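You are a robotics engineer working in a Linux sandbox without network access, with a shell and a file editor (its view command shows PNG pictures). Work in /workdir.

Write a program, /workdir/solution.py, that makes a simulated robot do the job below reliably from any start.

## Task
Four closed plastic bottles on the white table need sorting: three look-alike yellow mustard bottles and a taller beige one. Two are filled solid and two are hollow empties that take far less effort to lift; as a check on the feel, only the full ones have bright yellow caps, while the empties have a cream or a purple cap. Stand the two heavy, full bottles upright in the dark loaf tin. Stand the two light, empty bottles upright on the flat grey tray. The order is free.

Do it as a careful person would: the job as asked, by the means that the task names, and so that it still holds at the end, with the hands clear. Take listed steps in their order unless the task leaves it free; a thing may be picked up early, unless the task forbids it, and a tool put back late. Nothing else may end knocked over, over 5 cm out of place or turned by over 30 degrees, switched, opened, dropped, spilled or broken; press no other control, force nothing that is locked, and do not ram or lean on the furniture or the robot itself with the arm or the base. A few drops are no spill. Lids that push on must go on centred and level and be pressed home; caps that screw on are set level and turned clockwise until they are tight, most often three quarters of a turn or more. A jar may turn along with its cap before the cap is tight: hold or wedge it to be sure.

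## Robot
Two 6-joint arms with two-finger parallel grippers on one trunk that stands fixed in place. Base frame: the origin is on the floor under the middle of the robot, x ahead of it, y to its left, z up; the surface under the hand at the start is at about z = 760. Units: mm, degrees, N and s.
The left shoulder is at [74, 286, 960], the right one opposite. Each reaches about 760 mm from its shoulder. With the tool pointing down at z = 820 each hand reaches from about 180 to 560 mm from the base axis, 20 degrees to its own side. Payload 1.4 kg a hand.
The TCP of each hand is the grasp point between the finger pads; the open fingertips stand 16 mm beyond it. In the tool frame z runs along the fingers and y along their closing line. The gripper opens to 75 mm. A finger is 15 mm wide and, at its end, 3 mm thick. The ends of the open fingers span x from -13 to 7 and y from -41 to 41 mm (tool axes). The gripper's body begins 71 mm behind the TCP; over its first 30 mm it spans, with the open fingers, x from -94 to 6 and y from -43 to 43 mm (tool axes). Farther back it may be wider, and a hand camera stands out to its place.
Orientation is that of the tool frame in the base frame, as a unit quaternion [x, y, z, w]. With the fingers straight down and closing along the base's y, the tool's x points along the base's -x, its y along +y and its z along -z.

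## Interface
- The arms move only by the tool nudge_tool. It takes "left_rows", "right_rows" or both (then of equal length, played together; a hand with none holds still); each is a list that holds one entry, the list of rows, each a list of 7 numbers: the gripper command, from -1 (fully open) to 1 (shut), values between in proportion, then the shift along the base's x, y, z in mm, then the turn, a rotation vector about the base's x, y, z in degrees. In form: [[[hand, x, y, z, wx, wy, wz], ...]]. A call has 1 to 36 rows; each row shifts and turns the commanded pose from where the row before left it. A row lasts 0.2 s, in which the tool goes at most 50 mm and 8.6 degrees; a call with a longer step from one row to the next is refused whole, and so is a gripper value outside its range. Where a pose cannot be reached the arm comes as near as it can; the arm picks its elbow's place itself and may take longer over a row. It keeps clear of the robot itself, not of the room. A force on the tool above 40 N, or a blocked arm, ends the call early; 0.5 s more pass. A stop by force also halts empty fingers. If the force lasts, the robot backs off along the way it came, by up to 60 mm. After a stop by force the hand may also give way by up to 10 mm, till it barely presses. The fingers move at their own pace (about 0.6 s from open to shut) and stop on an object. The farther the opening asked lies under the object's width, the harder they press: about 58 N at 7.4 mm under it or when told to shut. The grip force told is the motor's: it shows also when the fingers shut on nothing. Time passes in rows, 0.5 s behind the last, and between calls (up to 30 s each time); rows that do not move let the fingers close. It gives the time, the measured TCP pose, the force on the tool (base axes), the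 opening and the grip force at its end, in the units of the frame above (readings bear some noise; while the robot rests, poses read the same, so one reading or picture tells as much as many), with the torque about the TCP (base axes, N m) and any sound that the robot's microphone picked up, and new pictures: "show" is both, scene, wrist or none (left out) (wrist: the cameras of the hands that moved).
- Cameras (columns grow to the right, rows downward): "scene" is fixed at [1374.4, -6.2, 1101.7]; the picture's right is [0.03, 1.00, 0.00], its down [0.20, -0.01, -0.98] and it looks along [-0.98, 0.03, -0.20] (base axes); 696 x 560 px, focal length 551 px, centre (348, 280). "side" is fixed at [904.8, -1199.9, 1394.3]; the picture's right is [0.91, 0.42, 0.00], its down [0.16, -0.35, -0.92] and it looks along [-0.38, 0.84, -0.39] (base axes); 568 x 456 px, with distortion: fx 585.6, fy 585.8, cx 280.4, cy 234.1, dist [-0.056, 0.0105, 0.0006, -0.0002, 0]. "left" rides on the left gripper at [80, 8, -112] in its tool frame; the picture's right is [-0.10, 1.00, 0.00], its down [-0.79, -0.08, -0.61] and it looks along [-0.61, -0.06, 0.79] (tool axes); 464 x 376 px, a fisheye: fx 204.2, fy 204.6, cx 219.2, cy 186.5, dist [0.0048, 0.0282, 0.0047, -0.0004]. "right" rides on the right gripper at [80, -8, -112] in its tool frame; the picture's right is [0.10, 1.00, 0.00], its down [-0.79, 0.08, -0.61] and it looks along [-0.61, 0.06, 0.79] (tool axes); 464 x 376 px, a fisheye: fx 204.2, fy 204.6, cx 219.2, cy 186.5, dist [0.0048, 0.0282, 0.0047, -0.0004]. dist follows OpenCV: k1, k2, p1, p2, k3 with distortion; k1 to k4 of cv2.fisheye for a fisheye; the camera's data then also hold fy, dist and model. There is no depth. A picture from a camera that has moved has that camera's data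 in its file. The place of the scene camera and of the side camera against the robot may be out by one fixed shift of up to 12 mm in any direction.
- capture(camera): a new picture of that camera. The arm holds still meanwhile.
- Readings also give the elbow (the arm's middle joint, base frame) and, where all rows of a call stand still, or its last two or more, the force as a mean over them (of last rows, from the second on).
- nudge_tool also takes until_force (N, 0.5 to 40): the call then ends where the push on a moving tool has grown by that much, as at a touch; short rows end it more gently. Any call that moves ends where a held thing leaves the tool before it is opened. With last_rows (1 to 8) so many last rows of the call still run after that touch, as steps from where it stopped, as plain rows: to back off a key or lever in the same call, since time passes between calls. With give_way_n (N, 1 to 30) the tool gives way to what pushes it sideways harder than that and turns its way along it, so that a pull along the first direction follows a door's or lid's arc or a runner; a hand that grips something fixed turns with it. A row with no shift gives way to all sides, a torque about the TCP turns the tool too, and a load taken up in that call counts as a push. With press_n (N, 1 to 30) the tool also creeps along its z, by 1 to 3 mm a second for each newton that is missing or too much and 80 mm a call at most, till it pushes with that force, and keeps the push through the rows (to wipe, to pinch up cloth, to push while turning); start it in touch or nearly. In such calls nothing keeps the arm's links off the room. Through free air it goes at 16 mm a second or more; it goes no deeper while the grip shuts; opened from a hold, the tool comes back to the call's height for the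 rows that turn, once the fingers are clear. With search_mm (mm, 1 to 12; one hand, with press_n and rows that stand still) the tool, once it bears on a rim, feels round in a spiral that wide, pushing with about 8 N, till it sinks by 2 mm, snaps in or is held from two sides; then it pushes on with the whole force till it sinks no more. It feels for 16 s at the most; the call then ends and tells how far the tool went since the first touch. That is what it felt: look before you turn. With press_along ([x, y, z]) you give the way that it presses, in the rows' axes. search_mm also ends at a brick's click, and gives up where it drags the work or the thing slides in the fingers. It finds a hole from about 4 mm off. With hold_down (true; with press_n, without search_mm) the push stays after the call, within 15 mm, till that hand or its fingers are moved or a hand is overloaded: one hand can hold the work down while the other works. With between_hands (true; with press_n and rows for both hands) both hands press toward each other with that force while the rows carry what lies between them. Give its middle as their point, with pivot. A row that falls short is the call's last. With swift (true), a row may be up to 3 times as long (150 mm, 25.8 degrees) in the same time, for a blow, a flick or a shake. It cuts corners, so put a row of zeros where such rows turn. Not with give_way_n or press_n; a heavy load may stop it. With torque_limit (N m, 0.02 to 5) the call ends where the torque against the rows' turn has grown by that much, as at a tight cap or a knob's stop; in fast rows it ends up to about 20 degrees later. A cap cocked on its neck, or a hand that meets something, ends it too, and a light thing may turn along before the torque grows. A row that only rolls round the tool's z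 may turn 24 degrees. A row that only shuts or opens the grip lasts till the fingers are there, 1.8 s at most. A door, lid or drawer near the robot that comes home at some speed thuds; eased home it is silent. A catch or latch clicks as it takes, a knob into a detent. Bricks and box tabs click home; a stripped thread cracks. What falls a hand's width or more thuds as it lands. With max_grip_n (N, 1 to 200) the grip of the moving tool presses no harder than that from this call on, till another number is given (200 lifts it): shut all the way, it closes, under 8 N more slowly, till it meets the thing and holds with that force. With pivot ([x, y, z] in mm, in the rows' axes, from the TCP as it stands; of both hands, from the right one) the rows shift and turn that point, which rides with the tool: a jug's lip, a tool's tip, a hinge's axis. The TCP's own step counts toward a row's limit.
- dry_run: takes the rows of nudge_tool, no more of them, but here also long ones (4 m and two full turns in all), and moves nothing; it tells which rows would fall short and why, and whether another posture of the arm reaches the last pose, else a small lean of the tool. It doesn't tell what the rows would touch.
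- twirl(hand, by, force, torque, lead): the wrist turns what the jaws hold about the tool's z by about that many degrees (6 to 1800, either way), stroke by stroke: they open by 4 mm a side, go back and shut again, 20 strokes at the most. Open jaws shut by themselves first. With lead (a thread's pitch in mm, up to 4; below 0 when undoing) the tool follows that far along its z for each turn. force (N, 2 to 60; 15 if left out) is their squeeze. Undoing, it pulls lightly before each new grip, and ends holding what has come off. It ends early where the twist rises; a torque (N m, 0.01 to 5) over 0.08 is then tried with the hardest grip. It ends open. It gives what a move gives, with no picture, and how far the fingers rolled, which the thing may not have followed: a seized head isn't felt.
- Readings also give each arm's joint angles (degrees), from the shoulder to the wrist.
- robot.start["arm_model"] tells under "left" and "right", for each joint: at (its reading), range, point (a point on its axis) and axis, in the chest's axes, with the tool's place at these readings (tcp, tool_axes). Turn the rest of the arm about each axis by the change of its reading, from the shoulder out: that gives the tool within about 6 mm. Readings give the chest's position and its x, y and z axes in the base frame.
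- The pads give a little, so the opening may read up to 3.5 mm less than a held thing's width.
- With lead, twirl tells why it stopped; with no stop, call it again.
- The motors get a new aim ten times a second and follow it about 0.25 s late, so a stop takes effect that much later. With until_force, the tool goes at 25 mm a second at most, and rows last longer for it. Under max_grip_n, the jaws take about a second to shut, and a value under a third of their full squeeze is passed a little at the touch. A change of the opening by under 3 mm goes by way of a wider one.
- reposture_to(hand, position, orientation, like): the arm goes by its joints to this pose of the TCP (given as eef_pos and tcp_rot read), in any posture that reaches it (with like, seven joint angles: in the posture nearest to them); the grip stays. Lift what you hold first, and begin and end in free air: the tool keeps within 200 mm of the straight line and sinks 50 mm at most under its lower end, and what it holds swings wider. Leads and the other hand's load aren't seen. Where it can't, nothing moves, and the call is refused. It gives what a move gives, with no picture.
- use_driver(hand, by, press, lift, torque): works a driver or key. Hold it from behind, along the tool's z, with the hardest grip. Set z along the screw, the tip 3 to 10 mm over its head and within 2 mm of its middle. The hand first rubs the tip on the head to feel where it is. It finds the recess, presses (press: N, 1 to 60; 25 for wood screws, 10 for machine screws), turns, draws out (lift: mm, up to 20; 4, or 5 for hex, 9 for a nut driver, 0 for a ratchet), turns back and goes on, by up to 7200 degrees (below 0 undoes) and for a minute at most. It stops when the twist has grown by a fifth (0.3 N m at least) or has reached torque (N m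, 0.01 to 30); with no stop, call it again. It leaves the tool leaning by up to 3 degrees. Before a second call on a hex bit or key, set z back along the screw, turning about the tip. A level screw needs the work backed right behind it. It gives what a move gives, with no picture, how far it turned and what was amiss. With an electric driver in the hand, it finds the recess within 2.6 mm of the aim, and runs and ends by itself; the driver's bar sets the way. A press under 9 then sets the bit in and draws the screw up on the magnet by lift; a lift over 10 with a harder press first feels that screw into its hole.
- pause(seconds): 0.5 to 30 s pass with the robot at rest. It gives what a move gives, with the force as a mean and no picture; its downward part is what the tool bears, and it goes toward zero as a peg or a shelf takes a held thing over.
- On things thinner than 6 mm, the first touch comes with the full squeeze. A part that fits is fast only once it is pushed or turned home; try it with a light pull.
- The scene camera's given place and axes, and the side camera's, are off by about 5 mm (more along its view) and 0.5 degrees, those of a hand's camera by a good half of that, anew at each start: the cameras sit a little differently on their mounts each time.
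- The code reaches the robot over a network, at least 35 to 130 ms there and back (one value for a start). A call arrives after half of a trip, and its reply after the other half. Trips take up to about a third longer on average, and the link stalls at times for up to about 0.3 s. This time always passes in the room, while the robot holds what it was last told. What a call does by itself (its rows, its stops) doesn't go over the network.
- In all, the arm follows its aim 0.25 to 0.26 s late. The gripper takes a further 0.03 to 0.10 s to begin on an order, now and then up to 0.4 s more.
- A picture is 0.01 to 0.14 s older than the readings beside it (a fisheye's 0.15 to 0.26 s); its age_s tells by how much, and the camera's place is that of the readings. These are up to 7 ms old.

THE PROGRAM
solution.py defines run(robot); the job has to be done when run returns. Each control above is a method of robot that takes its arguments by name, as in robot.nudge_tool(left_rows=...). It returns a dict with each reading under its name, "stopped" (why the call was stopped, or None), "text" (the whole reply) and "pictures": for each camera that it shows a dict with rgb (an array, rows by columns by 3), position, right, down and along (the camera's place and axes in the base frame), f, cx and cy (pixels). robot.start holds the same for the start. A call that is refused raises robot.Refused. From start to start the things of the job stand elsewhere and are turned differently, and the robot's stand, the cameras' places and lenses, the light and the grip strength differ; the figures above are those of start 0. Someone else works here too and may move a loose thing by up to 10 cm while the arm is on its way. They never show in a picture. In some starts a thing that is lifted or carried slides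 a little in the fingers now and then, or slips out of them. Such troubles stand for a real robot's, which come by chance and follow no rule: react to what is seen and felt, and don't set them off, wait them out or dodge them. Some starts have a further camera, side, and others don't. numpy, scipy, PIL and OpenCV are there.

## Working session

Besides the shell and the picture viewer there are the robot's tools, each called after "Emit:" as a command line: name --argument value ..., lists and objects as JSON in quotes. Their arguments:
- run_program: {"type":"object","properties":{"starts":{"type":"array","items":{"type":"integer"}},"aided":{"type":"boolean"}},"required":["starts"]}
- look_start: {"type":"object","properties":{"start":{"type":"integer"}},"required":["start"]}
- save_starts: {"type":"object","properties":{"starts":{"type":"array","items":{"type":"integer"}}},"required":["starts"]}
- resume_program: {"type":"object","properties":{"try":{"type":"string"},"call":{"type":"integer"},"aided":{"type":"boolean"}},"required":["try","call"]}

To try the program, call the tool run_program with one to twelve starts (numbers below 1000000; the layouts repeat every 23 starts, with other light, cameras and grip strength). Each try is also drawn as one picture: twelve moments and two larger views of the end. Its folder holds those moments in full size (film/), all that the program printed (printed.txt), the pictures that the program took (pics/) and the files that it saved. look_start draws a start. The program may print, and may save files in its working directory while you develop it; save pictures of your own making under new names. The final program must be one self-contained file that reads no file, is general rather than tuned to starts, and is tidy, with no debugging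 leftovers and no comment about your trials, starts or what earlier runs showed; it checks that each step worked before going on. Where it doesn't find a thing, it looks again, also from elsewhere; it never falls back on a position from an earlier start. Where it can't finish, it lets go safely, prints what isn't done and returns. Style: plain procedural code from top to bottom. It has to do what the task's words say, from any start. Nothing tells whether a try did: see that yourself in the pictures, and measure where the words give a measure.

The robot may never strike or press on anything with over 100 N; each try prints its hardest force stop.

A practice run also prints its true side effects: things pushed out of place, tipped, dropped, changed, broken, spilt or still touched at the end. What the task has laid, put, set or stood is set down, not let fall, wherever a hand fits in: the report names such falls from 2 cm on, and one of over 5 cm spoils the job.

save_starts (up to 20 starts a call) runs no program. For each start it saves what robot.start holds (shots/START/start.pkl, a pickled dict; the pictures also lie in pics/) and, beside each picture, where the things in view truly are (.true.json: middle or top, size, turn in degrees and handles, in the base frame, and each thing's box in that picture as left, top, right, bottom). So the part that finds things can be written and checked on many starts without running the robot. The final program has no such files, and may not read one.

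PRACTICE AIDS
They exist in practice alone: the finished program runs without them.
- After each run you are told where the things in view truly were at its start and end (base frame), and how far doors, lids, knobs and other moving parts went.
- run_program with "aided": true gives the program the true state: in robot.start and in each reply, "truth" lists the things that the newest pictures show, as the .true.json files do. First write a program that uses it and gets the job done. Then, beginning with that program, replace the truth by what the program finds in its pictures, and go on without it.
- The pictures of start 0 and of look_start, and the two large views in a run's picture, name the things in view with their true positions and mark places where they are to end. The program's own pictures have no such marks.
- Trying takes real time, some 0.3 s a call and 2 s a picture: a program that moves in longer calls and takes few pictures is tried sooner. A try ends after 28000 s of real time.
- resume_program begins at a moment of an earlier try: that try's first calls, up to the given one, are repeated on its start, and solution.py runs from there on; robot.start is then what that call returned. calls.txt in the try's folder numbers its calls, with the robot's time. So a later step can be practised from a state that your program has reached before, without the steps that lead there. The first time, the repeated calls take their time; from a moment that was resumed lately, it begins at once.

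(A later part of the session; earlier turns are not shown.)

```bash
cd /workdir/dev && cat mk.sh && wc -l p*.py && cat p1_head.py
```

```text
cd /workdir/dev; cat p1_head.py p2_see.py p3_look.py p4_plan.py p5_job.py > core.py
if [ "$1" = final ]; then cp core.py ../solution.py; else cat core.py p9_debug.py > ../solution.py; fi
python3 -c "import sys;sys.path.insert(0,'..');import solution" && wc -l core.py
  236 p1_head.py
  353 p2_see.py
   71 p3_look.py
  150 p4_plan.py
  228 p5_job.py
   71 p9_debug.py
 1109 total
"""Sort four bottles: the full ones into the loaf tin, the empty ones onto the tray.

The bottles, the tin and the tray are known shapes. Their outlines are fitted to the pictures of
all cameras together with the cameras' own places, which also tells where each hand truly is.
A bottle is taken by its cap, weighed, carried and set down, with a new look before every step.
Poses are 4 x 4 matrices in the base frame; lengths are in mm, angles in degrees, forces in N.
"""
import cv2
import numpy as np
from numpy.linalg import inv, norm
from scipy.spatial.distance import cdist
from scipy.spatial.transform import Rotation

TABLE = 760.0
FLOOR = 4.0  # height of the tin's and the tray's floor over the table
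UP = np.array([0.0, 0.0, 1.0])
HANDS = ("left", "right")
SIDE = {"left": 1, "right": -1}
KINDS = ("tray", "tin", "tall", "mustard", "mustard", "mustard")
FULL_WEIGHT, EMPTY_WEIGHT = 4.4, 0.5
OPEN, SHUT = -1.0, 1.0


# ---------------------------------------------------------------- poses

def turn(vector):
    return Rotation.from_rotvec(vector, degrees=True).as_matrix()


def pose(position, rotation):
    T = np.zeros(np.broadcast_shapes(np.shape(position)[:-1], np.shape(rotation)[:-2]) + (4, 4))
    T[..., :3, :3], T[..., :3, 3], T[..., 3, 3] = rotation, position, 1
    return T


def upright(x, y, yaw, height=0.0):
    return pose([x, y, TABLE + height], turn(yaw * UP))


def moved(T, step):
    """T shifted by step[:3] and turned about its own origin by step[3:], both in base axes."""
    return pose(T[..., :3, 3] + step[..., :3], turn(step[..., 3:]) @ T[..., :3, :3])


def step_between(A, B):
    rotation = Rotation.from_matrix(B[:3, :3] @ A[:3, :3].T)
    return np.r_[B[:3, 3] - A[:3, 3], rotation.as_rotvec(degrees=True)]


def raised(T, height):
    return pose(T[..., :3, 3] + height * UP, T[..., :3, :3])


def to_base(T, points):
    return points @ np.swapaxes(T[..., :3, :3], -1, -2) + T[..., None, :3, 3]


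def to_local(T, points):
    return (points - T[:3, 3]) @ T[:3, :3]


def yaw_of(T):
    return np.degrees(np.arctan2(T[1, 0], T[0, 0]))


def tilt_of(T):
    return np.degrees(np.arccos(np.clip(T[2, 2], -1, 1)))


def tool_pose(numbers):
    """The pose for x, y, z, heading, roll and lean; the fingers lean from straight down toward the heading."""
    numbers = np.asarray(numbers, float)
    angles = numbers[..., 3:].reshape(-1, 3) * [1, 1, -1]
    rotation = Rotation.from_euler("ZXY", angles, degrees=True).as_matrix() * [-1, 1, -1]
    return pose(numbers[..., :3], rotation.reshape(numbers.shape[:-1] + (3, 3)))


def tool_numbers(T):
    angles = Rotation.from_matrix(T[:3, :3] * [-1, 1, -1]).as_euler("ZXY", degrees=True)
    return np.r_[T[:3, 3], angles * [1, 1, -1]]


def ramp(x, zero, one):
    return np.clip((x - zero) / (one - zero), 0, 1)


# ---------------------------------------------------------------- shapes

def ovals(colour, *rings):
    return [(z, a, b, 0.76 * a, 0.76 * b, colour) for z, a, b in rings]


def discs(colour, *rings):
    return [(z, r, r, r, r, colour) for z, r in rings]


def oblongs(colour, *rings):
    return [(z, a, b, r, r, colour) for z, a, b, r in rings]


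# A shape is a stack of rings: height, half length, half width, the corner's two radii, colour.
RINGS = {
    "mustard": ovals("yellow", (0, 41, 23.6), (4, 44.2, 26.2), (14, 45, 26.2), (35, 44, 25.5),
                     (55, 41.4, 24.3), (70, 41, 24), (88, 43.3, 25.5), (108, 45, 26.4),
                     (125, 42.3, 25.3), (136, 36.4, 22.1), (144, 25.6, 18.1))
    + discs("cap", (150, 17), (151, 18.7), (163.5, 18.7), (164.5, 13), (170, 11.3), (186, 4.5)),
    "tall": ovals("beige", (0, 44, 26.5), (5, 48.7, 29.7), (40, 48.8, 29.6), (80, 49.2, 30.1),
                  (115, 49.1, 30.5), (130, 46.1, 28.5), (160, 35.8, 22.7), (190, 26, 17.2))
    + discs("beige", (218, 16)) + discs("purple", (223, 16.4), (224, 19), (246, 19)),
    "tin": oblongs("shadow", (0, 103, 43, 9), (5, 108, 48, 11))
    + oblongs("dark", (35, 112.5, 52.3, 11), (66, 117, 57, 11), (67, 124.5, 65, 17), (70, 125, 65, 17),
              (70, 116, 56, 11), (35, 110, 50, 11), (FLOOR, 103, 43, 9)),
    "tray": oblongs("tray", (18, 179, 134, 49), (21, 179, 134, 49)),
}
# For keeping clear, each is a few blocks: half length, half width, corner radius, bottom, top.
BLOCKS = {
    "mustard": [(45, 26.5, 21, 0, 140), (19, 19, 19, 140, 186)],
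    "tall": [(49.5, 30.5, 24, 0, 150), (38, 25, 21, 150, 200), (21, 19, 19, 200, 246)],
    "tin": [(125, 65, 15, 0, 70)],
    "tray": [(180, 135, 45, 0, 22)],
}
HOLLOW = {"tin": (104, 44, 9), "tray": (162, 117, 38), "table": (130, 260, 30)}
GRIP_HEIGHT = {"mustard": 151.5, "tall": 222.0}


def build_mesh(rings):
    n = 7 if rings[0][1] > 80 else 0
    edge = np.linspace(0, 1, n + 1, endpoint=False)[1:]
    along, across = np.r_[np.ones(n + 7), edge[::-1]], np.r_[edge, np.ones(n + 7)]
    angle = np.radians(np.r_[np.zeros(n), np.linspace(0, 90, 7), np.full(n, 90)])
    points = []
    for z, a, b, ra, rb, _ in rings:
        x = along * (a - ra + 0.05) + ra * np.cos(angle)
        y = across * (b - rb + 0.05) + rb * np.sin(angle)
        x, y = np.r_[x, -x[::-1]], np.r_[y, y[::-1]]
        points.append(np.c_[np.r_[x, -x], np.r_[y, -y], np.full(2 * len(x), z)])
    V = np.array([points[0] * [0.001, 0.001, 1]] + points + [points[-1] * [0.001, 0.001, 1]])
    W = np.roll(V, -1, 1)
    normals = np.cross(W[1:] - V[:-1], V[1:] - W[:-1])
    return {"points": V, "next": W, "normals": normals / norm(normals, axis=2, keepdims=True),
            "middles": (V[:-1] + V[1:] + W[:-1] + W[1:]) / 4,
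            "colours": np.array([ring[5] for ring in rings[:1] + rings])}


MESHES = {kind: build_mesh(rings) for kind, rings in RINGS.items()}


def outside_oblong(points, a, b, radius):
    x, y = np.abs(points[..., 0]) - a + radius, np.abs(points[..., 1]) - b + radius
    return np.hypot(np.maximum(x, 0), np.maximum(y, 0)) + np.minimum(np.maximum(x, y), 0) - radius


def distance_to(things, points):
    """Distance of each point from the nearest of the things; below zero inside."""
    nearest = np.full(points.shape[:-1], 500.0)
    for thing in things:
        p = to_local(thing["pose"], points)
        for a, b, radius, bottom, top in BLOCKS[thing["kind"]]:
            side = outside_oblong(p, a, b, radius)
            end = np.maximum(bottom - p[..., 2], p[..., 2] - top)
            gap = np.hypot(np.maximum(side, 0), np.maximum(end, 0))
            nearest = np.minimum(nearest, gap + np.minimum(np.maximum(side, end), 0))
    return nearest


# ---------------------------------------------------------------- the arms

FOOT = {hand: np.array([60.0, 300.0 * SIDE[hand], 960.0]) for hand in HANDS}
UPPER_ARM, FOREARM, WRIST_LINK, ELBOW_OFFSET = 264.0, 252.2, 73.4, 13.8
WRIST = np.array([-44.0, 0.0, -167.0])  # where the last two joints' axes cross, in the tool frame
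FINGERTIP = np.array([7.0, 39.5, 16.0])
STIFFNESS = np.array([80, 80, 80, 11, 11, 11]) * 1000.0  # N mm per radian
JOINT_LOW, JOINT_HIGH = np.array([-120, -45, 26, -85, -85, -118]), np.array([120, 115, 165, 88, 85, 118])
# Balls that cover the gripper and its camera, and one open finger: x, y, z, radius.
BODY_BALLS = np.array([[-20, 0, -85, 28], [-68, 0, -85, 28], [-44, 0, -125, 38], [-44, 0, -167, 45],
                       [35, 0, -112, 18], [80, 0, -112, 24]], float)
FINGER_BALLS = np.array([[-3, 40, 5, 12], [-16, 46, -24, 22], [-20, 52, -60, 26], [-62, 52, -62, 28]], float)


def solve_arm(hand, T):
    """Joint angles, a point on each joint's axis and the axes, for tool poses T."""
    fingers = T[..., :3, 2]
    wrist = T[..., :3, 3] + T[..., :3, :3] @ WRIST
    foot = FOOT[hand]
    out = (wrist - foot) * [1, 1, 0]
    out /= norm(out, axis=-1, keepdims=True)
    across = np.cross(UP, out)

    def in_plane(angle):
        return np.sin(angle)[..., None] * out + np.cos(angle)[..., None] * UP

    slope = np.arctan2((fingers * out).sum(-1), fingers[..., 2]) % (2 * np.pi)
    shoulder, knuckle = foot + 20 * out, wrist - WRIST_LINK * in_plane(slope)
    span = knuckle - shoulder
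    cosine = ((span ** 2).sum(-1) - UPPER_ARM ** 2 - FOREARM ** 2) / (2 * UPPER_ARM * FOREARM)
    bend = np.arccos(np.clip(cosine, -1, 1))
    lift = (np.arctan2((span * out).sum(-1), span[..., 2])
            - np.arctan2(FOREARM * np.sin(bend), UPPER_ARM + FOREARM * np.cos(bend)))
    elbow = bend + np.radians(ELBOW_OFFSET) - 3 * np.maximum(cosine - 1, 0)
    swivel = np.cross(across, in_plane(slope))
    roll = np.arctan2((np.cross(swivel, T[..., :3, 0]) * fingers).sum(-1), (swivel * T[..., :3, 0]).sum(-1))
    angles = np.stack([np.arctan2(out[..., 1], out[..., 0]), lift, elbow, slope - lift - elbow,
                       np.arcsin(np.clip((fingers * across).sum(-1), -1, 1)), roll], -1)
    points = np.stack([foot + 0 * out, shoulder, shoulder + UPPER_ARM * in_plane(lift), knuckle, wrist, wrist], -2)
    return np.degrees(angles), points, np.stack([UP + 0 * out, across, across, across, swivel, fingers], -2)


def arm_balls(hand, T, opening):
    """Middles and radii of balls that cover the arm at tool poses T."""
    _, points, axes = solve_arm(hand, T)
    finger = FINGER_BALLS - [0, (75 - opening) / 2, 0, 0]
    gripper = np.r_[BODY_BALLS, finger, finger * [1, -1, 1, 1]]
    part = np.array([[0.25], [0.5], [0.75], [1.0]])
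    links = [points[..., None, i, :] * (1 - part) + points[..., None, i + 1, :] * part for i in (1, 2)]
    motor = points[..., None, 4, :] - 40 * axes[..., None, 4, :]
    middles = np.concatenate([to_base(T, gripper[:, :3]), motor] + links, -2)
    return middles, np.r_[gripper[:, 3], 38, np.full(8, 44)]


def sag(hand, T, weight):
    """The step by which a weight in the fingers bends the soft arm."""
    _, points, axes = solve_arm(hand, T)
    swing = np.cross(axes, T[:3, 3] - points)
    give = -weight * swing[:, 2] / STIFFNESS
    return np.r_[give @ swing, np.degrees(give @ axes)]


def read_pose(world, hand):
    reading = world["reading"]
    return pose(reading[hand + "_eef_pos"], Rotation.from_quat(reading[hand + "_tcp_rot"]).as_matrix())


def true_pose(world, hand):
    return read_pose(world, hand) @ world[hand]["error"]
```

```bash
cd /workdir/dev && cat p2_see.py
```

```text
# ---------------------------------------------------------------- pictures

def project(view, points):
    picture = view["picture"]
    x, y, z = np.moveaxis(to_local(view["pose"], points), -1, 0)
    k = picture.get("dist", np.zeros(5))
    if picture.get("model") == "fisheye":
        r = np.hypot(x, y) + 1e-9
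        angle = np.minimum(np.arctan2(r, z), 1.6)
        scale = angle * np.polyval([k[3], k[2], k[1], k[0], 1], angle ** 2) / r
    else:
        z = np.maximum(z, 30)
        scale = np.polyval([k[4], k[1], k[0], 1], np.minimum((x * x + y * y) / z ** 2, 1.5)) / z
    return np.stack([picture["cx"] + picture["f"] * scale * x,
                     picture["cy"] + picture.get("fy", picture["f"]) * scale * y], -1)


def pixel_at(image, spots):
    columns = np.clip(np.rint(spots[..., 0]), 0, image.shape[1] - 1).astype(int)
    return image[np.clip(np.rint(spots[..., 1]), 0, image.shape[0] - 1).astype(int), columns]


def blend_at(image, spots):
    return cv2.remap(image, spots.astype(np.float32), None, cv2.INTER_LINEAR, borderMode=cv2.BORDER_REPLICATE)


def camera_pose(picture):
    axes = np.array([picture["right"], picture["down"], picture["along"]]).T
    return pose(picture["position"], Rotation.from_matrix(axes).as_matrix())


def colour_maps(image):
    """For each colour, how well each pixel matches it; the table is (1, 1, 1) in the image."""
    red, green, blue = cv2.split(cv2.GaussianBlur(image, (0, 0), 0.6))
    green, blue = green / (red + 0.01), blue / (red + 0.01)
    yellow = ramp(blue, 0.56, 0.42) * ramp(green, 0.66, 0.73) * ramp(red, 0.15, 0.25)
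    pale = ramp(blue, 0.92, 0.85) * ramp(blue, 0.42, 0.54) * ramp(green, 0.78, 0.84) * ramp(red, 0.35, 0.48)
    purple = ramp(green, 0.86, 0.76) * ramp(blue - green, 0, 0.08)
    plain = ramp(blue, 0.72, 0.82) * ramp(green, 0.84, 0.91)
    with_labels = np.zeros(red.shape, np.uint8)
    borders = cv2.findContours((yellow > 0.5).astype(np.uint8), cv2.RETR_EXTERNAL, cv2.CHAIN_APPROX_SIMPLE)[0]
    cv2.drawContours(with_labels, borders, -1, 1, -1)
    maps = {"yellow": yellow, "cap": np.minimum(yellow + pale, 1), "beige": np.minimum(pale + purple, 1),
            "purple": purple, "dark": plain * ramp(red, 0.62, 0.5)}
    maps["mustard"] = np.maximum(yellow, with_labels)
    maps["tall"] = maps["beige"] * (1 - maps["mustard"])
    maps["tin"] = maps["dark"] * ramp(blue, 0.8, 0.88)
    maps["tray"] = plain * ramp(red, 0.86, 0.72) * ramp(red, 0.34, 0.52) * ramp(blue, 0.86, 0.94)
    return maps


def make_view(world, name, picture):
    """A picture with its camera's likely pose, its colour maps and the pixels that tell nothing."""
    view = {"name": name, "picture": picture, "doubt": world[name]["doubt"]}
    if name in HANDS:
        view["read"] = read_pose(world, name)
        view["pose"] = true_pose(world, name) @ world[name]["mount"]
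    else:
        view["pose"] = world[name]["pose"]
    view["guess"] = view["pose"]
    rgb = picture["rgb"].astype(np.float32)
    height, width = rgb.shape[:2]
    blind = np.ones((height, width), np.uint8)
    blind[2:-2, 2:-2] = 0
    if picture.get("model") == "fisheye":
        rows, columns = np.mgrid[:height, :width]
        blind[np.hypot(columns - width / 2, rows - height / 2) > width / 2 - 6] = 1
    if "white" not in world[name]:
        spots = project(view, np.mgrid[350:900:15, -450:600:15, TABLE:TABLE + 1].reshape(3, -1).T)
        cloth = pixel_at(rgb, spots[pixel_at(blind, spots) == 0])
        world[name]["white"] = np.median(cloth[cloth.min(1) >= np.percentile(cloth.min(1), 70)], 0)
    view["image"] = rgb / world[name]["white"]
    view["maps"] = colour_maps(view["image"])
    arms = np.zeros_like(blind)
    for hand in HANDS:
        middles, radii = arm_balls(hand, true_pose(world, hand), world["reading"][hand + "_opening"])
        ahead = to_local(view["pose"], middles)
        for spot, radius, place in zip(project(view, middles), radii, ahead):
            if norm(place) > radius + 35 and place[2] > 0:
                size = 1.15 * picture["f"] * (radius + 4) / norm(place)
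                cv2.circle(arms, tuple(int(v) for v in spot), int(size), 1, -1)
    view["blind"] = blind | cv2.dilate(arms & (view["maps"]["dark"] > 0.5), np.ones((5, 5), np.uint8))
    return view


def facing(view, thing):
    """Which faces of the thing's mesh look toward the camera, and how far off they are."""
    mesh = MESHES[thing["kind"]]
    rays = to_local(thing["pose"], view["pose"][:3, 3]) - mesh["middles"]
    return (rays * mesh["normals"]).sum(2) > 0, norm(rays, axis=2)


def render(view, things):
    """For each pixel, the index of the thing that it shows (-1 for none) and its distance."""
    corners, depths, owners = [np.zeros((1, 4, 2))], [[1e5]], [[-1]]
    for index, thing in enumerate(things):
        front, depth = facing(view, thing)
        if thing["kind"] in HOLLOW:
            depth[-1] += 300
        a = project(view, to_base(thing["pose"], MESHES[thing["kind"]]["points"]))
        b = np.roll(a, -1, 1)
        corners.append(np.stack([a[:-1], b[:-1], b[1:], a[1:]], 2)[front])
        depths.append(depth[front])
        owners.append(np.full(front.sum(), index))
    corners = np.rint(np.clip(np.concatenate(corners), -2000, 2000) * 8).astype(np.int32)
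    depths, owners = np.concatenate(depths), np.concatenate(owners)
    faces = np.zeros(view["blind"].shape, np.int32)
    for face in np.argsort(-depths)[1:]:
        cv2.fillConvexPoly(faces, corners[face], int(face), cv2.LINE_8, 3)
    return owners[faces], depths[faces]


def outline(view, thing):
    """Points of the thing's outline, their pixels, outward directions in the picture and colours."""
    mesh, T = MESHES[thing["kind"]], thing["pose"]
    V, N = mesh["points"], mesh["normals"]
    front, _ = facing(view, thing)
    k, j = np.nonzero(front != np.roll(front, 1, 1))
    m, n = np.nonzero(front[1:] != front[:-1])
    starts = to_base(T, np.r_[V[k, j], V[m + 1, n]])
    ends = to_base(T, np.r_[V[k + 1, j], mesh["next"][m + 1, n]])
    normals = np.r_[N[k, j] + N[k, j - 1], N[m, n] + N[m + 1, n]] @ T[:3, :3].T
    lengths = norm(project(view, starts) - project(view, ends), axis=1) + 1e-6
    run = np.cumsum(np.r_[0, lengths])
    marks = np.arange(0.001, run[-1], max(3.0, run[-1] / 400))
    i = np.searchsorted(run, marks) - 1
    points = starts[i] + ((marks - run[i]) / lengths[i])[:, None] * (ends - starts)[i]
    spots = project(view, points)
    tangents = project(view, points + 0.01 * (ends - starts)[i]) - spots
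    outward = tangents[:, ::-1] * [1, -1] / (norm(tangents, axis=1, keepdims=True) + 1e-12)
    outward *= np.sign(((project(view, points + normals[i]) - spots) * outward).sum(1))[:, None]
    return points, spots, outward, mesh["colours"][np.r_[k, m + front[m + 1, n]][i]]


def find_edges(view, things, reach):
    """For each thing's visible outline points: how far out the real edge lies, and how surely."""
    owner, depth = render(view, things)
    kinds = np.array([thing["kind"] for thing in things] + [""])
    found = []
    for index, thing in enumerate(things):
        points, spots, outward, colours = outline(view, thing)
        beyond = spots + 2 * outward
        seen = ((pixel_at(owner, spots - outward) == index) & (kinds[pixel_at(owner, beyond)] != thing["kind"])
                & (pixel_at(depth, beyond) > norm(points - view["pose"][:3, 3], axis=1))
                & (pixel_at(view["blind"], spots) == 0) & (colours != "shadow"))
        if not seen.any():
            continue
        points, spots, outward, colours = points[seen], spots[seen], outward[seen], colours[seen]
        steps = np.arange(-reach - 2, reach + 3)
        lines = spots[:, None] + steps[:, None] * outward[:, None]
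        match = np.zeros(lines.shape[:2])
        for colour in np.unique(colours):
            match[colours == colour] = blend_at(view["maps"][colour], lines[colours == colour])
        rgb = blend_at(view["image"], lines)
        slope = norm(rgb[:, 2:] - rgb[:, :-2], axis=2)
        before, here, after = slope[:, :-2], slope[:, 1:-1], slope[:, 2:]
        sure = (np.clip(match[:, :-4] - match[:, 4:], 0, 1) * (here >= before) * (here >= after)
                * (pixel_at(view["blind"], lines[:, 2:-2]) == 0))
        best = np.arange(len(points)), (sure * np.sqrt(here) * np.exp(-0.7 * (steps[2:-2] / reach) ** 2)).argmax(1)
        fine = 0.5 * (before - after) / np.minimum(before - 2 * here + after, -1e-6)
        found.append((index, points, spots, outward, steps[best[1] + 2] + np.clip(fine[best], -0.5, 0.5),
                      sure[best] * ramp(here[best], 0.03, 0.15)))
    return found


def fit(views, things, reaches=(12, 8, 5, 3, 3)):
    """Move things and cameras, each within its doubt of its guess, till outlines meet edges."""
    items = things + views
    stiffness = np.concatenate([1 / np.square(item["doubt"]) for item in items])
    for reach in reaches:
        rows, offsets, weights = [np.zeros((0, len(stiffness)))], [[]], [[]]
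        for number, view in enumerate(views):
            for index, points, spots, outward, offset, weight in find_edges(view, things, reach):
                pull = np.stack([((project(view, points + 0.1 * axis) - spots) * outward).sum(1) * 10
                                 for axis in np.eye(3)], 1)
                row = np.zeros((len(points), len(stiffness)))
                for i, sign in ((index, 1), (len(things) + number, -1)):
                    lever = points - items[i]["pose"][:3, 3]
                    row[:, 6 * i:6 * i + 6] = sign * np.c_[pull, np.radians(np.cross(lever, pull))]
                rows.append(row)
                offsets.append(offset)
                weights.append(weight)
        J, offsets, weights = np.concatenate(rows), np.concatenate(offsets), np.concatenate(weights)
        strain = np.concatenate([step_between(item["guess"], item["pose"]) for item in items])
        change = np.zeros(len(stiffness))
        for scale in reach / np.array([1, 2, 3, 4]):
            trust = 0.5 * weights / (1 + ((offsets - J @ change) / scale) ** 2) ** 2
            normal = (J.T * trust) @ J + np.diag(stiffness)
            change = np.linalg.solve(normal, J.T @ (trust * offsets) - stiffness * strain)
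        for item, step in zip(items, change.reshape(-1, 6)):
            item["pose"] = moved(item["pose"], step)
    for item, spread in zip(items, np.sqrt(np.diag(inv(normal))).reshape(-1, 6)):
        item["spread"] = spread


def support(views, things):
    """For each thing, how many points of its outline lie on a real edge, and how many are in sight."""
    hits, counts = np.zeros((2, len(things)))
    for view in views:
        for index, _, _, _, offset, weight in find_edges(view, things, 3):
            hits[index] += ((weight > 0.2) & (np.abs(offset) < 1.5)).sum()
            counts[index] += len(offset)
    return hits, counts


def aim_view(view, things, reach):
    """Turn a camera so that the things' silhouettes cover their colours as well as they can."""
    owner, _ = render(view, things)
    overlap = 0
    for kind in set(thing["kind"] for thing in things):
        shape = np.isin(owner, [i for i, thing in enumerate(things) if thing["kind"] == kind]).astype(np.float32)
        evidence = np.pad((view["maps"][kind] - 0.3) * (view["blind"] == 0), reach).astype(np.float32)
        overlap += cv2.matchTemplate(evidence, shape - cv2.GaussianBlur(shape, (0, 0), 6), cv2.TM_CCORR)
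    shift = np.arange(-reach, reach + 1)
    right, down = np.array(cv2.minMaxLoc(overlap - 0.02 * (shift ** 2 + shift[:, None] ** 2))[3]) - reach
    view["pose"] = view["pose"] @ pose([0, 0, 0], turn(np.degrees([down, -right, 0]) / view["picture"]["f"]))


# ---------------------------------------------------------------- finding things

CELL = 8
LEVELS = np.array([7, 18, 32, 46, 62, 85, 108, 130, 150, 175, 200, 232])
GRID = np.mgrid[130:1000:CELL, -760:860:CELL].transpose(1, 2, 0).astype(float)
# How far a pose may differ from its guess: three shifts, three turns.
UNKNOWN = np.array([60, 60, 0.05, 0.05, 0.05, 40])
RESTING = np.array([3, 3, 0.05, 0.05, 0.05, 3])
LOOSE = np.array([8, 8, 8, 6, 6, 6])


def build_stamps(kind):
    """Each way that a thing may stand: its pose at the origin and the cells that it fills."""
    rings = np.array([ring[:5] for ring in RINGS[kind]], float)
    rings = rings[:rings[:, 0].argmax() + 1]
    half = int((max(rings[-1, 0], np.hypot(*rings[:, 1:3].max(0))) + CELL) / CELL)
    cells = np.mgrid[-half:half + 1, -half:half + 1].transpose(1, 2, 0) * CELL
    points = np.stack([np.dstack([cells, np.full(cells.shape[:2], TABLE + z)]) for z in LEVELS])
    stamps = []
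    for T in [upright(0, 0, yaw) for yaw in range(0, 180, 10)]:
        p = to_local(T, points)
        a, b, radius = (np.interp(p[..., 2], rings[:, 0], rings[:, i]) for i in (1, 2, 4))
        filled = ramp(outside_oblong(p, a, b, radius), 4, -4) * (p[..., 2] > rings[0, 0] - 1) * (p[..., 2] <= rings[-1, 0])
        stamps.append((T, (filled / filled.sum()).astype(np.float32)))
    return stamps


STAMPS = {kind: build_stamps(kind) for kind in RINGS}


def search(views, kind, others):
    """The best pose for a thing of this kind beside the others, by the colours of its cells."""
    stamps = STAMPS[kind]
    levels = np.nonzero(sum(stamp for _, stamp in stamps).any((1, 2)))[0]
    points = np.stack([np.dstack([GRID, np.full(GRID.shape[:2], TABLE + z)]) for z in LEVELS[levels]])
    votes = np.zeros(points.shape[:3], np.float32)
    kinds = np.array([other["kind"] for other in others] + [""])
    for view in views:
        maps = view["maps"]
        vote = 2 * maps[kind] - 1 + np.maximum(np.maximum(maps["mustard"], maps["tall"]) - maps[kind], 0)
        owner, depth = render(view, others)
        spots = project(view, points)
        hidden = pixel_at(depth, spots) < norm(points - view["pose"][:3, 3], axis=-1) - 10
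        votes += pixel_at(vote * (view["blind"] == 0) * (kinds[owner] != kind), spots) * ~hidden
    votes[distance_to([other for other in others if other["kind"] not in HOLLOW], points) < 0] = -2
    best, found = -np.inf, None
    for T, stamp in stamps:
        score = sum(cv2.filter2D(layer, -1, stamp[level], borderType=cv2.BORDER_CONSTANT)
                    for layer, level in zip(votes, levels))
        cell = np.unravel_index(score.argmax(), score.shape)
        if score[cell] > best:
            best, found = score[cell], moved(T, np.r_[GRID[cell], 0, 0, 0, 0])
    return found


def doubtful(views, things, needed=0):
    """Indices of the things that the pictures don't bear out, or that show fewer edge points than needed."""
    hits, counts = support(views, things)
    shares = (hits + 12) / (counts + 12)
    return [i for i in np.argsort(shares) if shares[i] < 0.55 or hits[i] < needed]


def relocate(views, things, index):
    """Search anew for one thing, and keep the pose that finds the most edges."""
    thing = things[index]
    found = search(views, thing["kind"], things[:index] + things[index + 1:])
    best = -np.inf
    for start in [thing["pose"]] + [found @ pose([0, 0, 0], turn(yaw * UP)) for yaw in (0, 45, 90, 135)]:
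        trial, trial_views = [dict(other) for other in things], [dict(view) for view in views]
        trial[index].update(pose=start, guess=start, doubt=UNKNOWN)
        fit(trial_views, trial, (12, 8, 5, 3))
        hits, counts = support(trial_views, trial)
        if (hits - 0.4 * counts).sum() > best:
            best, choice = (hits - 0.4 * counts).sum(), trial[index]
    thing.update(choice)


def find_all(views):
    """All six things from scratch, while the hands' cameras are still only roughly known."""
    things = []
    for kind in KINDS:
        found = search(views, kind, things)
        things.append({"kind": kind, "pose": found, "guess": found, "doubt": UNKNOWN})
        if len(things) >= 3:
            for view in views:
                if view["name"] in HANDS:
                    aim_view(view, things, 30)
            fit(views, things, (12, 8, 5))
    fit(views, things)
    for _ in range(2):
        for index in doubtful(views, things, 60):
            relocate(views, things, index)
            fit(views, things)
    return things


def read_caps(views, things):
    """Mark as full the two mustard bottles whose caps are the yellowest."""
    mustards = [index for index, thing in enumerate(things) if thing["kind"] == "mustard"]
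    samples = {index: [] for index in mustards}
    for view in views:
        owner, _ = render(view, things)
        for index in mustards:
            cap = to_base(things[index]["pose"], np.mgrid[-4:5:4, -4:5:4, 158:175:4].reshape(3, -1).T)
            spots = project(view, cap)
            seen = (pixel_at(owner, spots) == index) & (pixel_at(view["blind"], spots) == 0)
            red, _, blue = pixel_at(view["image"], spots[seen]).T
            samples[index].extend(blue / (red + 0.01))
    for index in mustards:
        things[index]["paleness"] = np.median(samples[index] + [things[index].get("paleness", 0.4)])
    palest = max(mustards, key=lambda index: things[index]["paleness"])
    for index, thing in enumerate(things):
        thing["full"] = index in mustards and index != palest


def calibrate_mount(camera, views):
    """Shift a hand camera on its mount till the open fingertips appear where its pictures show them."""
    light = np.max([view["image"][..., 0] for view in views], 0)
    view = dict(views[0], pose=camera["mount"])
    tips = FINGERTIP * [[1, 1, 1], [1, -1, 1]]
    spots = project(view, tips)
    window = np.mgrid[-12:12:0.25, -12:16:0.25].T
    offsets = []
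    for spot in spots:
        patch = blend_at(light, spot + window)
        dark = patch < np.percentile(patch, [5, 60]).mean()
        top = dark.any(1).argmax()
        if not 8 < top < 90 or not dark[top + 3].any():
            return
        offsets += [window[top + 3][dark[top + 3], 0].mean(), window[top, 0, 1]]
    J = np.stack([(project(view, tips - axis) - spots).ravel() for axis in np.eye(3)], 1)
    shift = np.linalg.solve(J.T @ J + 0.08 * np.eye(3), J.T @ offsets)
    camera["mount"] = moved(camera["mount"], np.r_[shift, 0, 0, 0])
```

```bash
cd /workdir/dev && cat p3_look.py p4_plan.py
```

```text
# ---------------------------------------------------------------- keeping track

def new_world(robot):
    world = {"robot": robot, "reading": robot.start, "cameras": list(robot.start["pictures"])}
    for name, picture in robot.start["pictures"].items():
        if name in HANDS:
            world[name] = {"mount": inv(read_pose(world, name)) @ camera_pose(picture), "error": np.eye(4),
                           "doubt": np.array([7, 7, 7, 3, 3, 3]), "grip": OPEN, "load": 0.0,
                           "held": None, "hold": np.eye(4)}
        else:
            world[name] = {"pose": camera_pose(picture), "doubt": np.array([9, 9, 9, 0.5, 0.5, 0.5])}
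    return world


def take_views(world, names):
    return [make_view(world, name, world["robot"].capture(camera=name)["pictures"][name]) for name in names]


def keep_cameras(world, views):
    """Take over what a fit has told of the fixed cameras' places and of the hands' true poses."""
    for view in views:
        camera = world[view["name"]]
        if view["name"] in HANDS:
            camera["error"] = inv(view["read"]) @ view["pose"] @ inv(camera["mount"])
        else:
            camera["pose"], camera["doubt"] = view["pose"], np.array([0.3, 0.3, 0.3, 0.02, 0.02, 0.02])


def lies_in(thing, place):
    return outside_oblong(to_local(place["pose"], thing["pose"][:3, 3]), *HOLLOW[place["kind"]]) < 0


def stand(world, bottle):
    """Take the bottle to stand upright on whatever is under it."""
    T = bottle["pose"]
    height = FLOOR * any(lies_in(bottle, place) for place in world["things"][:2])
    bottle["pose"] = upright(T[0, 3], T[1, 3], yaw_of(T), height)


def look(world, names):
    """Bring the world up to date from these cameras, and from all if something has moved."""
    things = world["things"]
    held = [(hand, world[hand]["held"]) for hand in HANDS if world[hand]["held"]]
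    for thing in things:
        thing.update(guess=thing["pose"], doubt=RESTING)
    for hand, bottle in held:
        T = true_pose(world, hand) @ world[hand]["hold"]
        bottle.update(pose=T, guess=T, doubt=LOOSE)
    views = take_views(world, names)
    fit(views, things)
    if doubtful(views, things):
        for item in things + views:
            item["pose"] = item["guess"]
        views += take_views(world, [name for name in world["cameras"] if name not in names])
        fit(views, things, (20, 16, 12, 8, 5, 3, 3))
        for _ in range(2):
            for index in doubtful(views, things):
                if things[index]["doubt"] is not LOOSE:
                    relocate(views, things, index)
                    fit(views, things)
        if not held:
            read_caps(views, things)
    keep_cameras(world, views)
    for hand, bottle in held:
        world[hand]["hold"] = inv(true_pose(world, hand)) @ bottle["pose"]
    for bottle in things[2:]:
        if bottle["doubt"] is not LOOSE:
            stand(world, bottle)
    return views


# ---------------------------------------------------------------- planning

HOVER = 65  # height over a grasp from which the open hand comes down
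CARRY = 30  # height of a carried bottle over the table
ENTRY = {"tin": 92, "tray": 42, "table": CARRY}  # height over its spot from which a bottle comes down
SNUGNESS = {"tin": 2.5, "tray": 0.6, "table": 0.6}


def penalty(slack):
    """Small for ample slack (mm), 1 for none, and more for less."""
    room = np.maximum(slack, 0)
    return 0.9 * np.exp(-room / 10) + 0.1 * np.exp(-room / 35) - np.minimum(slack, 0) / 3


def arm_cost(world, hand, T, opening, obstacles, margin=0):
    """How near the arm comes to its joints' ends, to things and to the robot at tool poses T."""
    angles = solve_arm(hand, T @ inv(world[hand]["error"]))[0]
    spare = np.minimum(angles - JOINT_LOW, JOINT_HIGH - angles) * [3, 3, 1.2, 3, 3, 3]
    middles, radii = arm_balls(hand, T, opening)
    other = HANDS[hand == "left"]
    other_middles, other_radii = arm_balls(other, true_pose(world, other), 75)
    to_other = (cdist(middles.reshape(-1, 3), other_middles) - other_radii).min(1).reshape(middles.shape[:-1])
    to_trunk = np.where(np.arange(len(radii)) < 14, middles[..., 0] - 70, 500)
    gaps = np.min([distance_to(obstacles, middles), to_other - 15, to_trunk, middles[..., 2] - TABLE], 0) - radii
    return penalty(spare).sum(-1) + penalty(gaps.min(-1) - margin)


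def body_points(bottle):
    return MESHES[bottle["kind"]]["points"][2::3, ::2].reshape(-1, 3)


def evolve(cost, low, high, count):
    """The numbers between low and high with the least cost, and that cost."""
    random = np.random.default_rng(0)
    low, high = np.array(low, float), np.array(high, float)
    samples = np.r_[[(low + high) / 2], random.uniform(low, high, (4 * count, len(low)))]
    for generation in range(11):
        costs = cost(samples)
        elite = samples[np.argsort(costs)[:count // 10]]
        noise = random.normal(size=(9 * len(elite), len(low))) * (high - low) * 0.12 * 0.72 ** generation
        samples = np.r_[elite, np.clip(np.repeat(elite, 9, 0) + noise, low, high)]
    return elite[0], costs.min()


def place_for(world, bottle):
    return world["things"][1 if bottle["full"] else 0]


def waiting(world):
    """The bottles that don't yet stand where they belong."""
    return [bottle for bottle in world["things"][2:] if not lies_in(bottle, place_for(world, bottle))]


def stopover_for(bottle):
    """The part of the bare table from which a bottle is most easily taken to its place."""
    return {"kind": "table", "pose": upright(480, 200 if bottle["full"] else -60, 0, -FLOOR)}


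def grasp_poses(hand, bottle, swing, lean):
    """Tool poses with the fingertips round the cap, swung aside from the straight line from the shoulder."""
    x, y, z = bottle["pose"][:3, 3]
    heading = swing + np.degrees(np.arctan2(y - FOOT[hand][1], x - FOOT[hand][0]))
    beyond = np.interp(lean, [25, 40, 60, 90], [3, 5, 8, 13]) * (1.6 if bottle["kind"] == "tall" else 1)
    T = tool_pose(np.stack([x + beyond * np.cos(np.radians(heading)), y + beyond * np.sin(np.radians(heading)),
                            z + GRIP_HEIGHT[bottle["kind"]] + 0 * lean, heading, 0 * lean, lean], -1))
    return T @ pose(-FINGERTIP * [1, 0, 1], np.eye(3))


def spot_poses(numbers):
    """A standing bottle's poses in the frame of its place, for shifts along and across it and a turn."""
    return pose(numbers * [1, 1, 0] + FLOOR * UP, turn(numbers[..., 2:] * UP))


def spot_range(place):
    a, b, _ = HOLLOW[place["kind"]]
    return np.array([a - 40, b - 30, 200])


def spot_cost(world, hand, bottle, place, spots, hold):
    """How awkward it is to stand the bottle on these spots of the place and to let go of it."""
    others = [thing for thing in world["things"] if thing is not bottle]
    T = place["pose"] @ spots
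    tool, snugness = T @ inv(hold), SNUGNESS[place["kind"]]
    cost = sum(arm_cost(world, hand, raised(tool, height), 75, others)
               for height in (0, max(HOVER, ENTRY[place["kind"]])))
    foot = to_base(spots, MESHES[bottle["kind"]]["points"][2])
    cost += penalty(-snugness * outside_oblong(foot, *HOLLOW[place["kind"]]).max(-1))
    neighbours = [thing for thing in others if thing is not place]
    cost += penalty(0.8 * snugness * distance_to(neighbours, to_base(T, body_points(bottle))).min(-1))
    offset = T[..., :2, 3] - place["pose"][:2, 3]
    if place["kind"] == "table":
        return cost + 0.003 * norm(offset, axis=-1)
    for partner in waiting(world):
        if partner is not bottle and partner["full"] == bottle["full"]:
            approach = [150, partner["pose"][1, 3]] - place["pose"][:2, 3]
            cost += 0.6 * penalty(snugness * (2 * norm(offset, axis=-1) - 94))
            cost += 0.002 * (offset @ approach / norm(approach) + HOLLOW[place["kind"]][1])
    return cost + 0.0003 * norm(offset, axis=-1)


def plan_transfer(world, hand, bottle, place):
    """The grasp, in the bottle's frame, that suits both its pick-up and its set-down, and its cost."""
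    others = [thing for thing in world["things"] if thing is not bottle]

    def cost(numbers):
        swing, lean = numbers[:, 0], numbers[:, 1]
        grasp = grasp_poses(hand, bottle, swing, lean)
        return (sum(arm_cost(world, hand, raised(grasp, height), 75, others) for height in (0, HOVER))
                + spot_cost(world, hand, bottle, place, spot_poses(numbers[:, 2:]), inv(grasp) @ bottle["pose"])
                + 0.2 * ((lean - 48) / 35) ** 2 + 0.15 * (swing / 60) ** 2)

    reach = spot_range(place)
    numbers, least = evolve(cost, np.r_[-75, 28, -reach], np.r_[75, 88, reach], 400)
    return inv(bottle["pose"]) @ grasp_poses(hand, bottle, numbers[0], numbers[1]), least


def plan_spot(world, hand, place):
    """The best spot of the place for the bottle as the hand holds it, and its cost."""
    bottle, hold, reach = world[hand]["held"], world[hand]["hold"], spot_range(place)
    numbers, least = evolve(lambda numbers: spot_cost(world, hand, bottle, place, spot_poses(numbers), hold),
                            -reach, reach, 300)
    return spot_poses(numbers), least


def plan_route(world, hand, goal):
    """Tool poses that lead to the goal clear of everything; a held bottle stays upright and low."""
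    bottle = world[hand]["held"]
    obstacles = [thing for thing in world["things"] if thing is not bottle]
    straight = np.linspace(tool_numbers(true_pose(world, hand)), tool_numbers(goal), 4)
    blend = np.array([np.interp(np.linspace(0, 3, 31), range(4), corner) for corner in np.eye(4)]).T

    def corners(numbers):
        return straight + np.pad(numbers.reshape(-1, 2, 6), ((0, 0), (1, 1), (0, 0)))

    def cost(numbers):
        path = blend @ corners(numbers)
        T = tool_pose(path)
        toll = 0.06 + arm_cost(world, hand, T, 36 if bottle else 75, obstacles, 12)
        if bottle:
            points = to_base(T @ world[hand]["hold"], body_points(bottle))
            height = points[..., 2].min(-1) - TABLE
            toll += penalty(distance_to(obstacles, points).min(-1) - 10) + penalty(2 * (height - 18))
            toll += 0.002 * height + penalty(np.minimum(points[..., 0] - 170, 860 - points[..., 0]).min(-1))
        lengths = norm(np.diff(path, axis=1) * [1, 1, 1, 2, 2, 2], axis=2)
        return ((toll[:, 1:] + toll[:, :-1]) * lengths).sum(1)

    reach = np.tile([220, 220, 200, 60, 0, 0 if bottle else 35], 2)
    return list(tool_pose(corners(evolve(cost, -reach, reach, 80)[0])[0, 1:]))
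```

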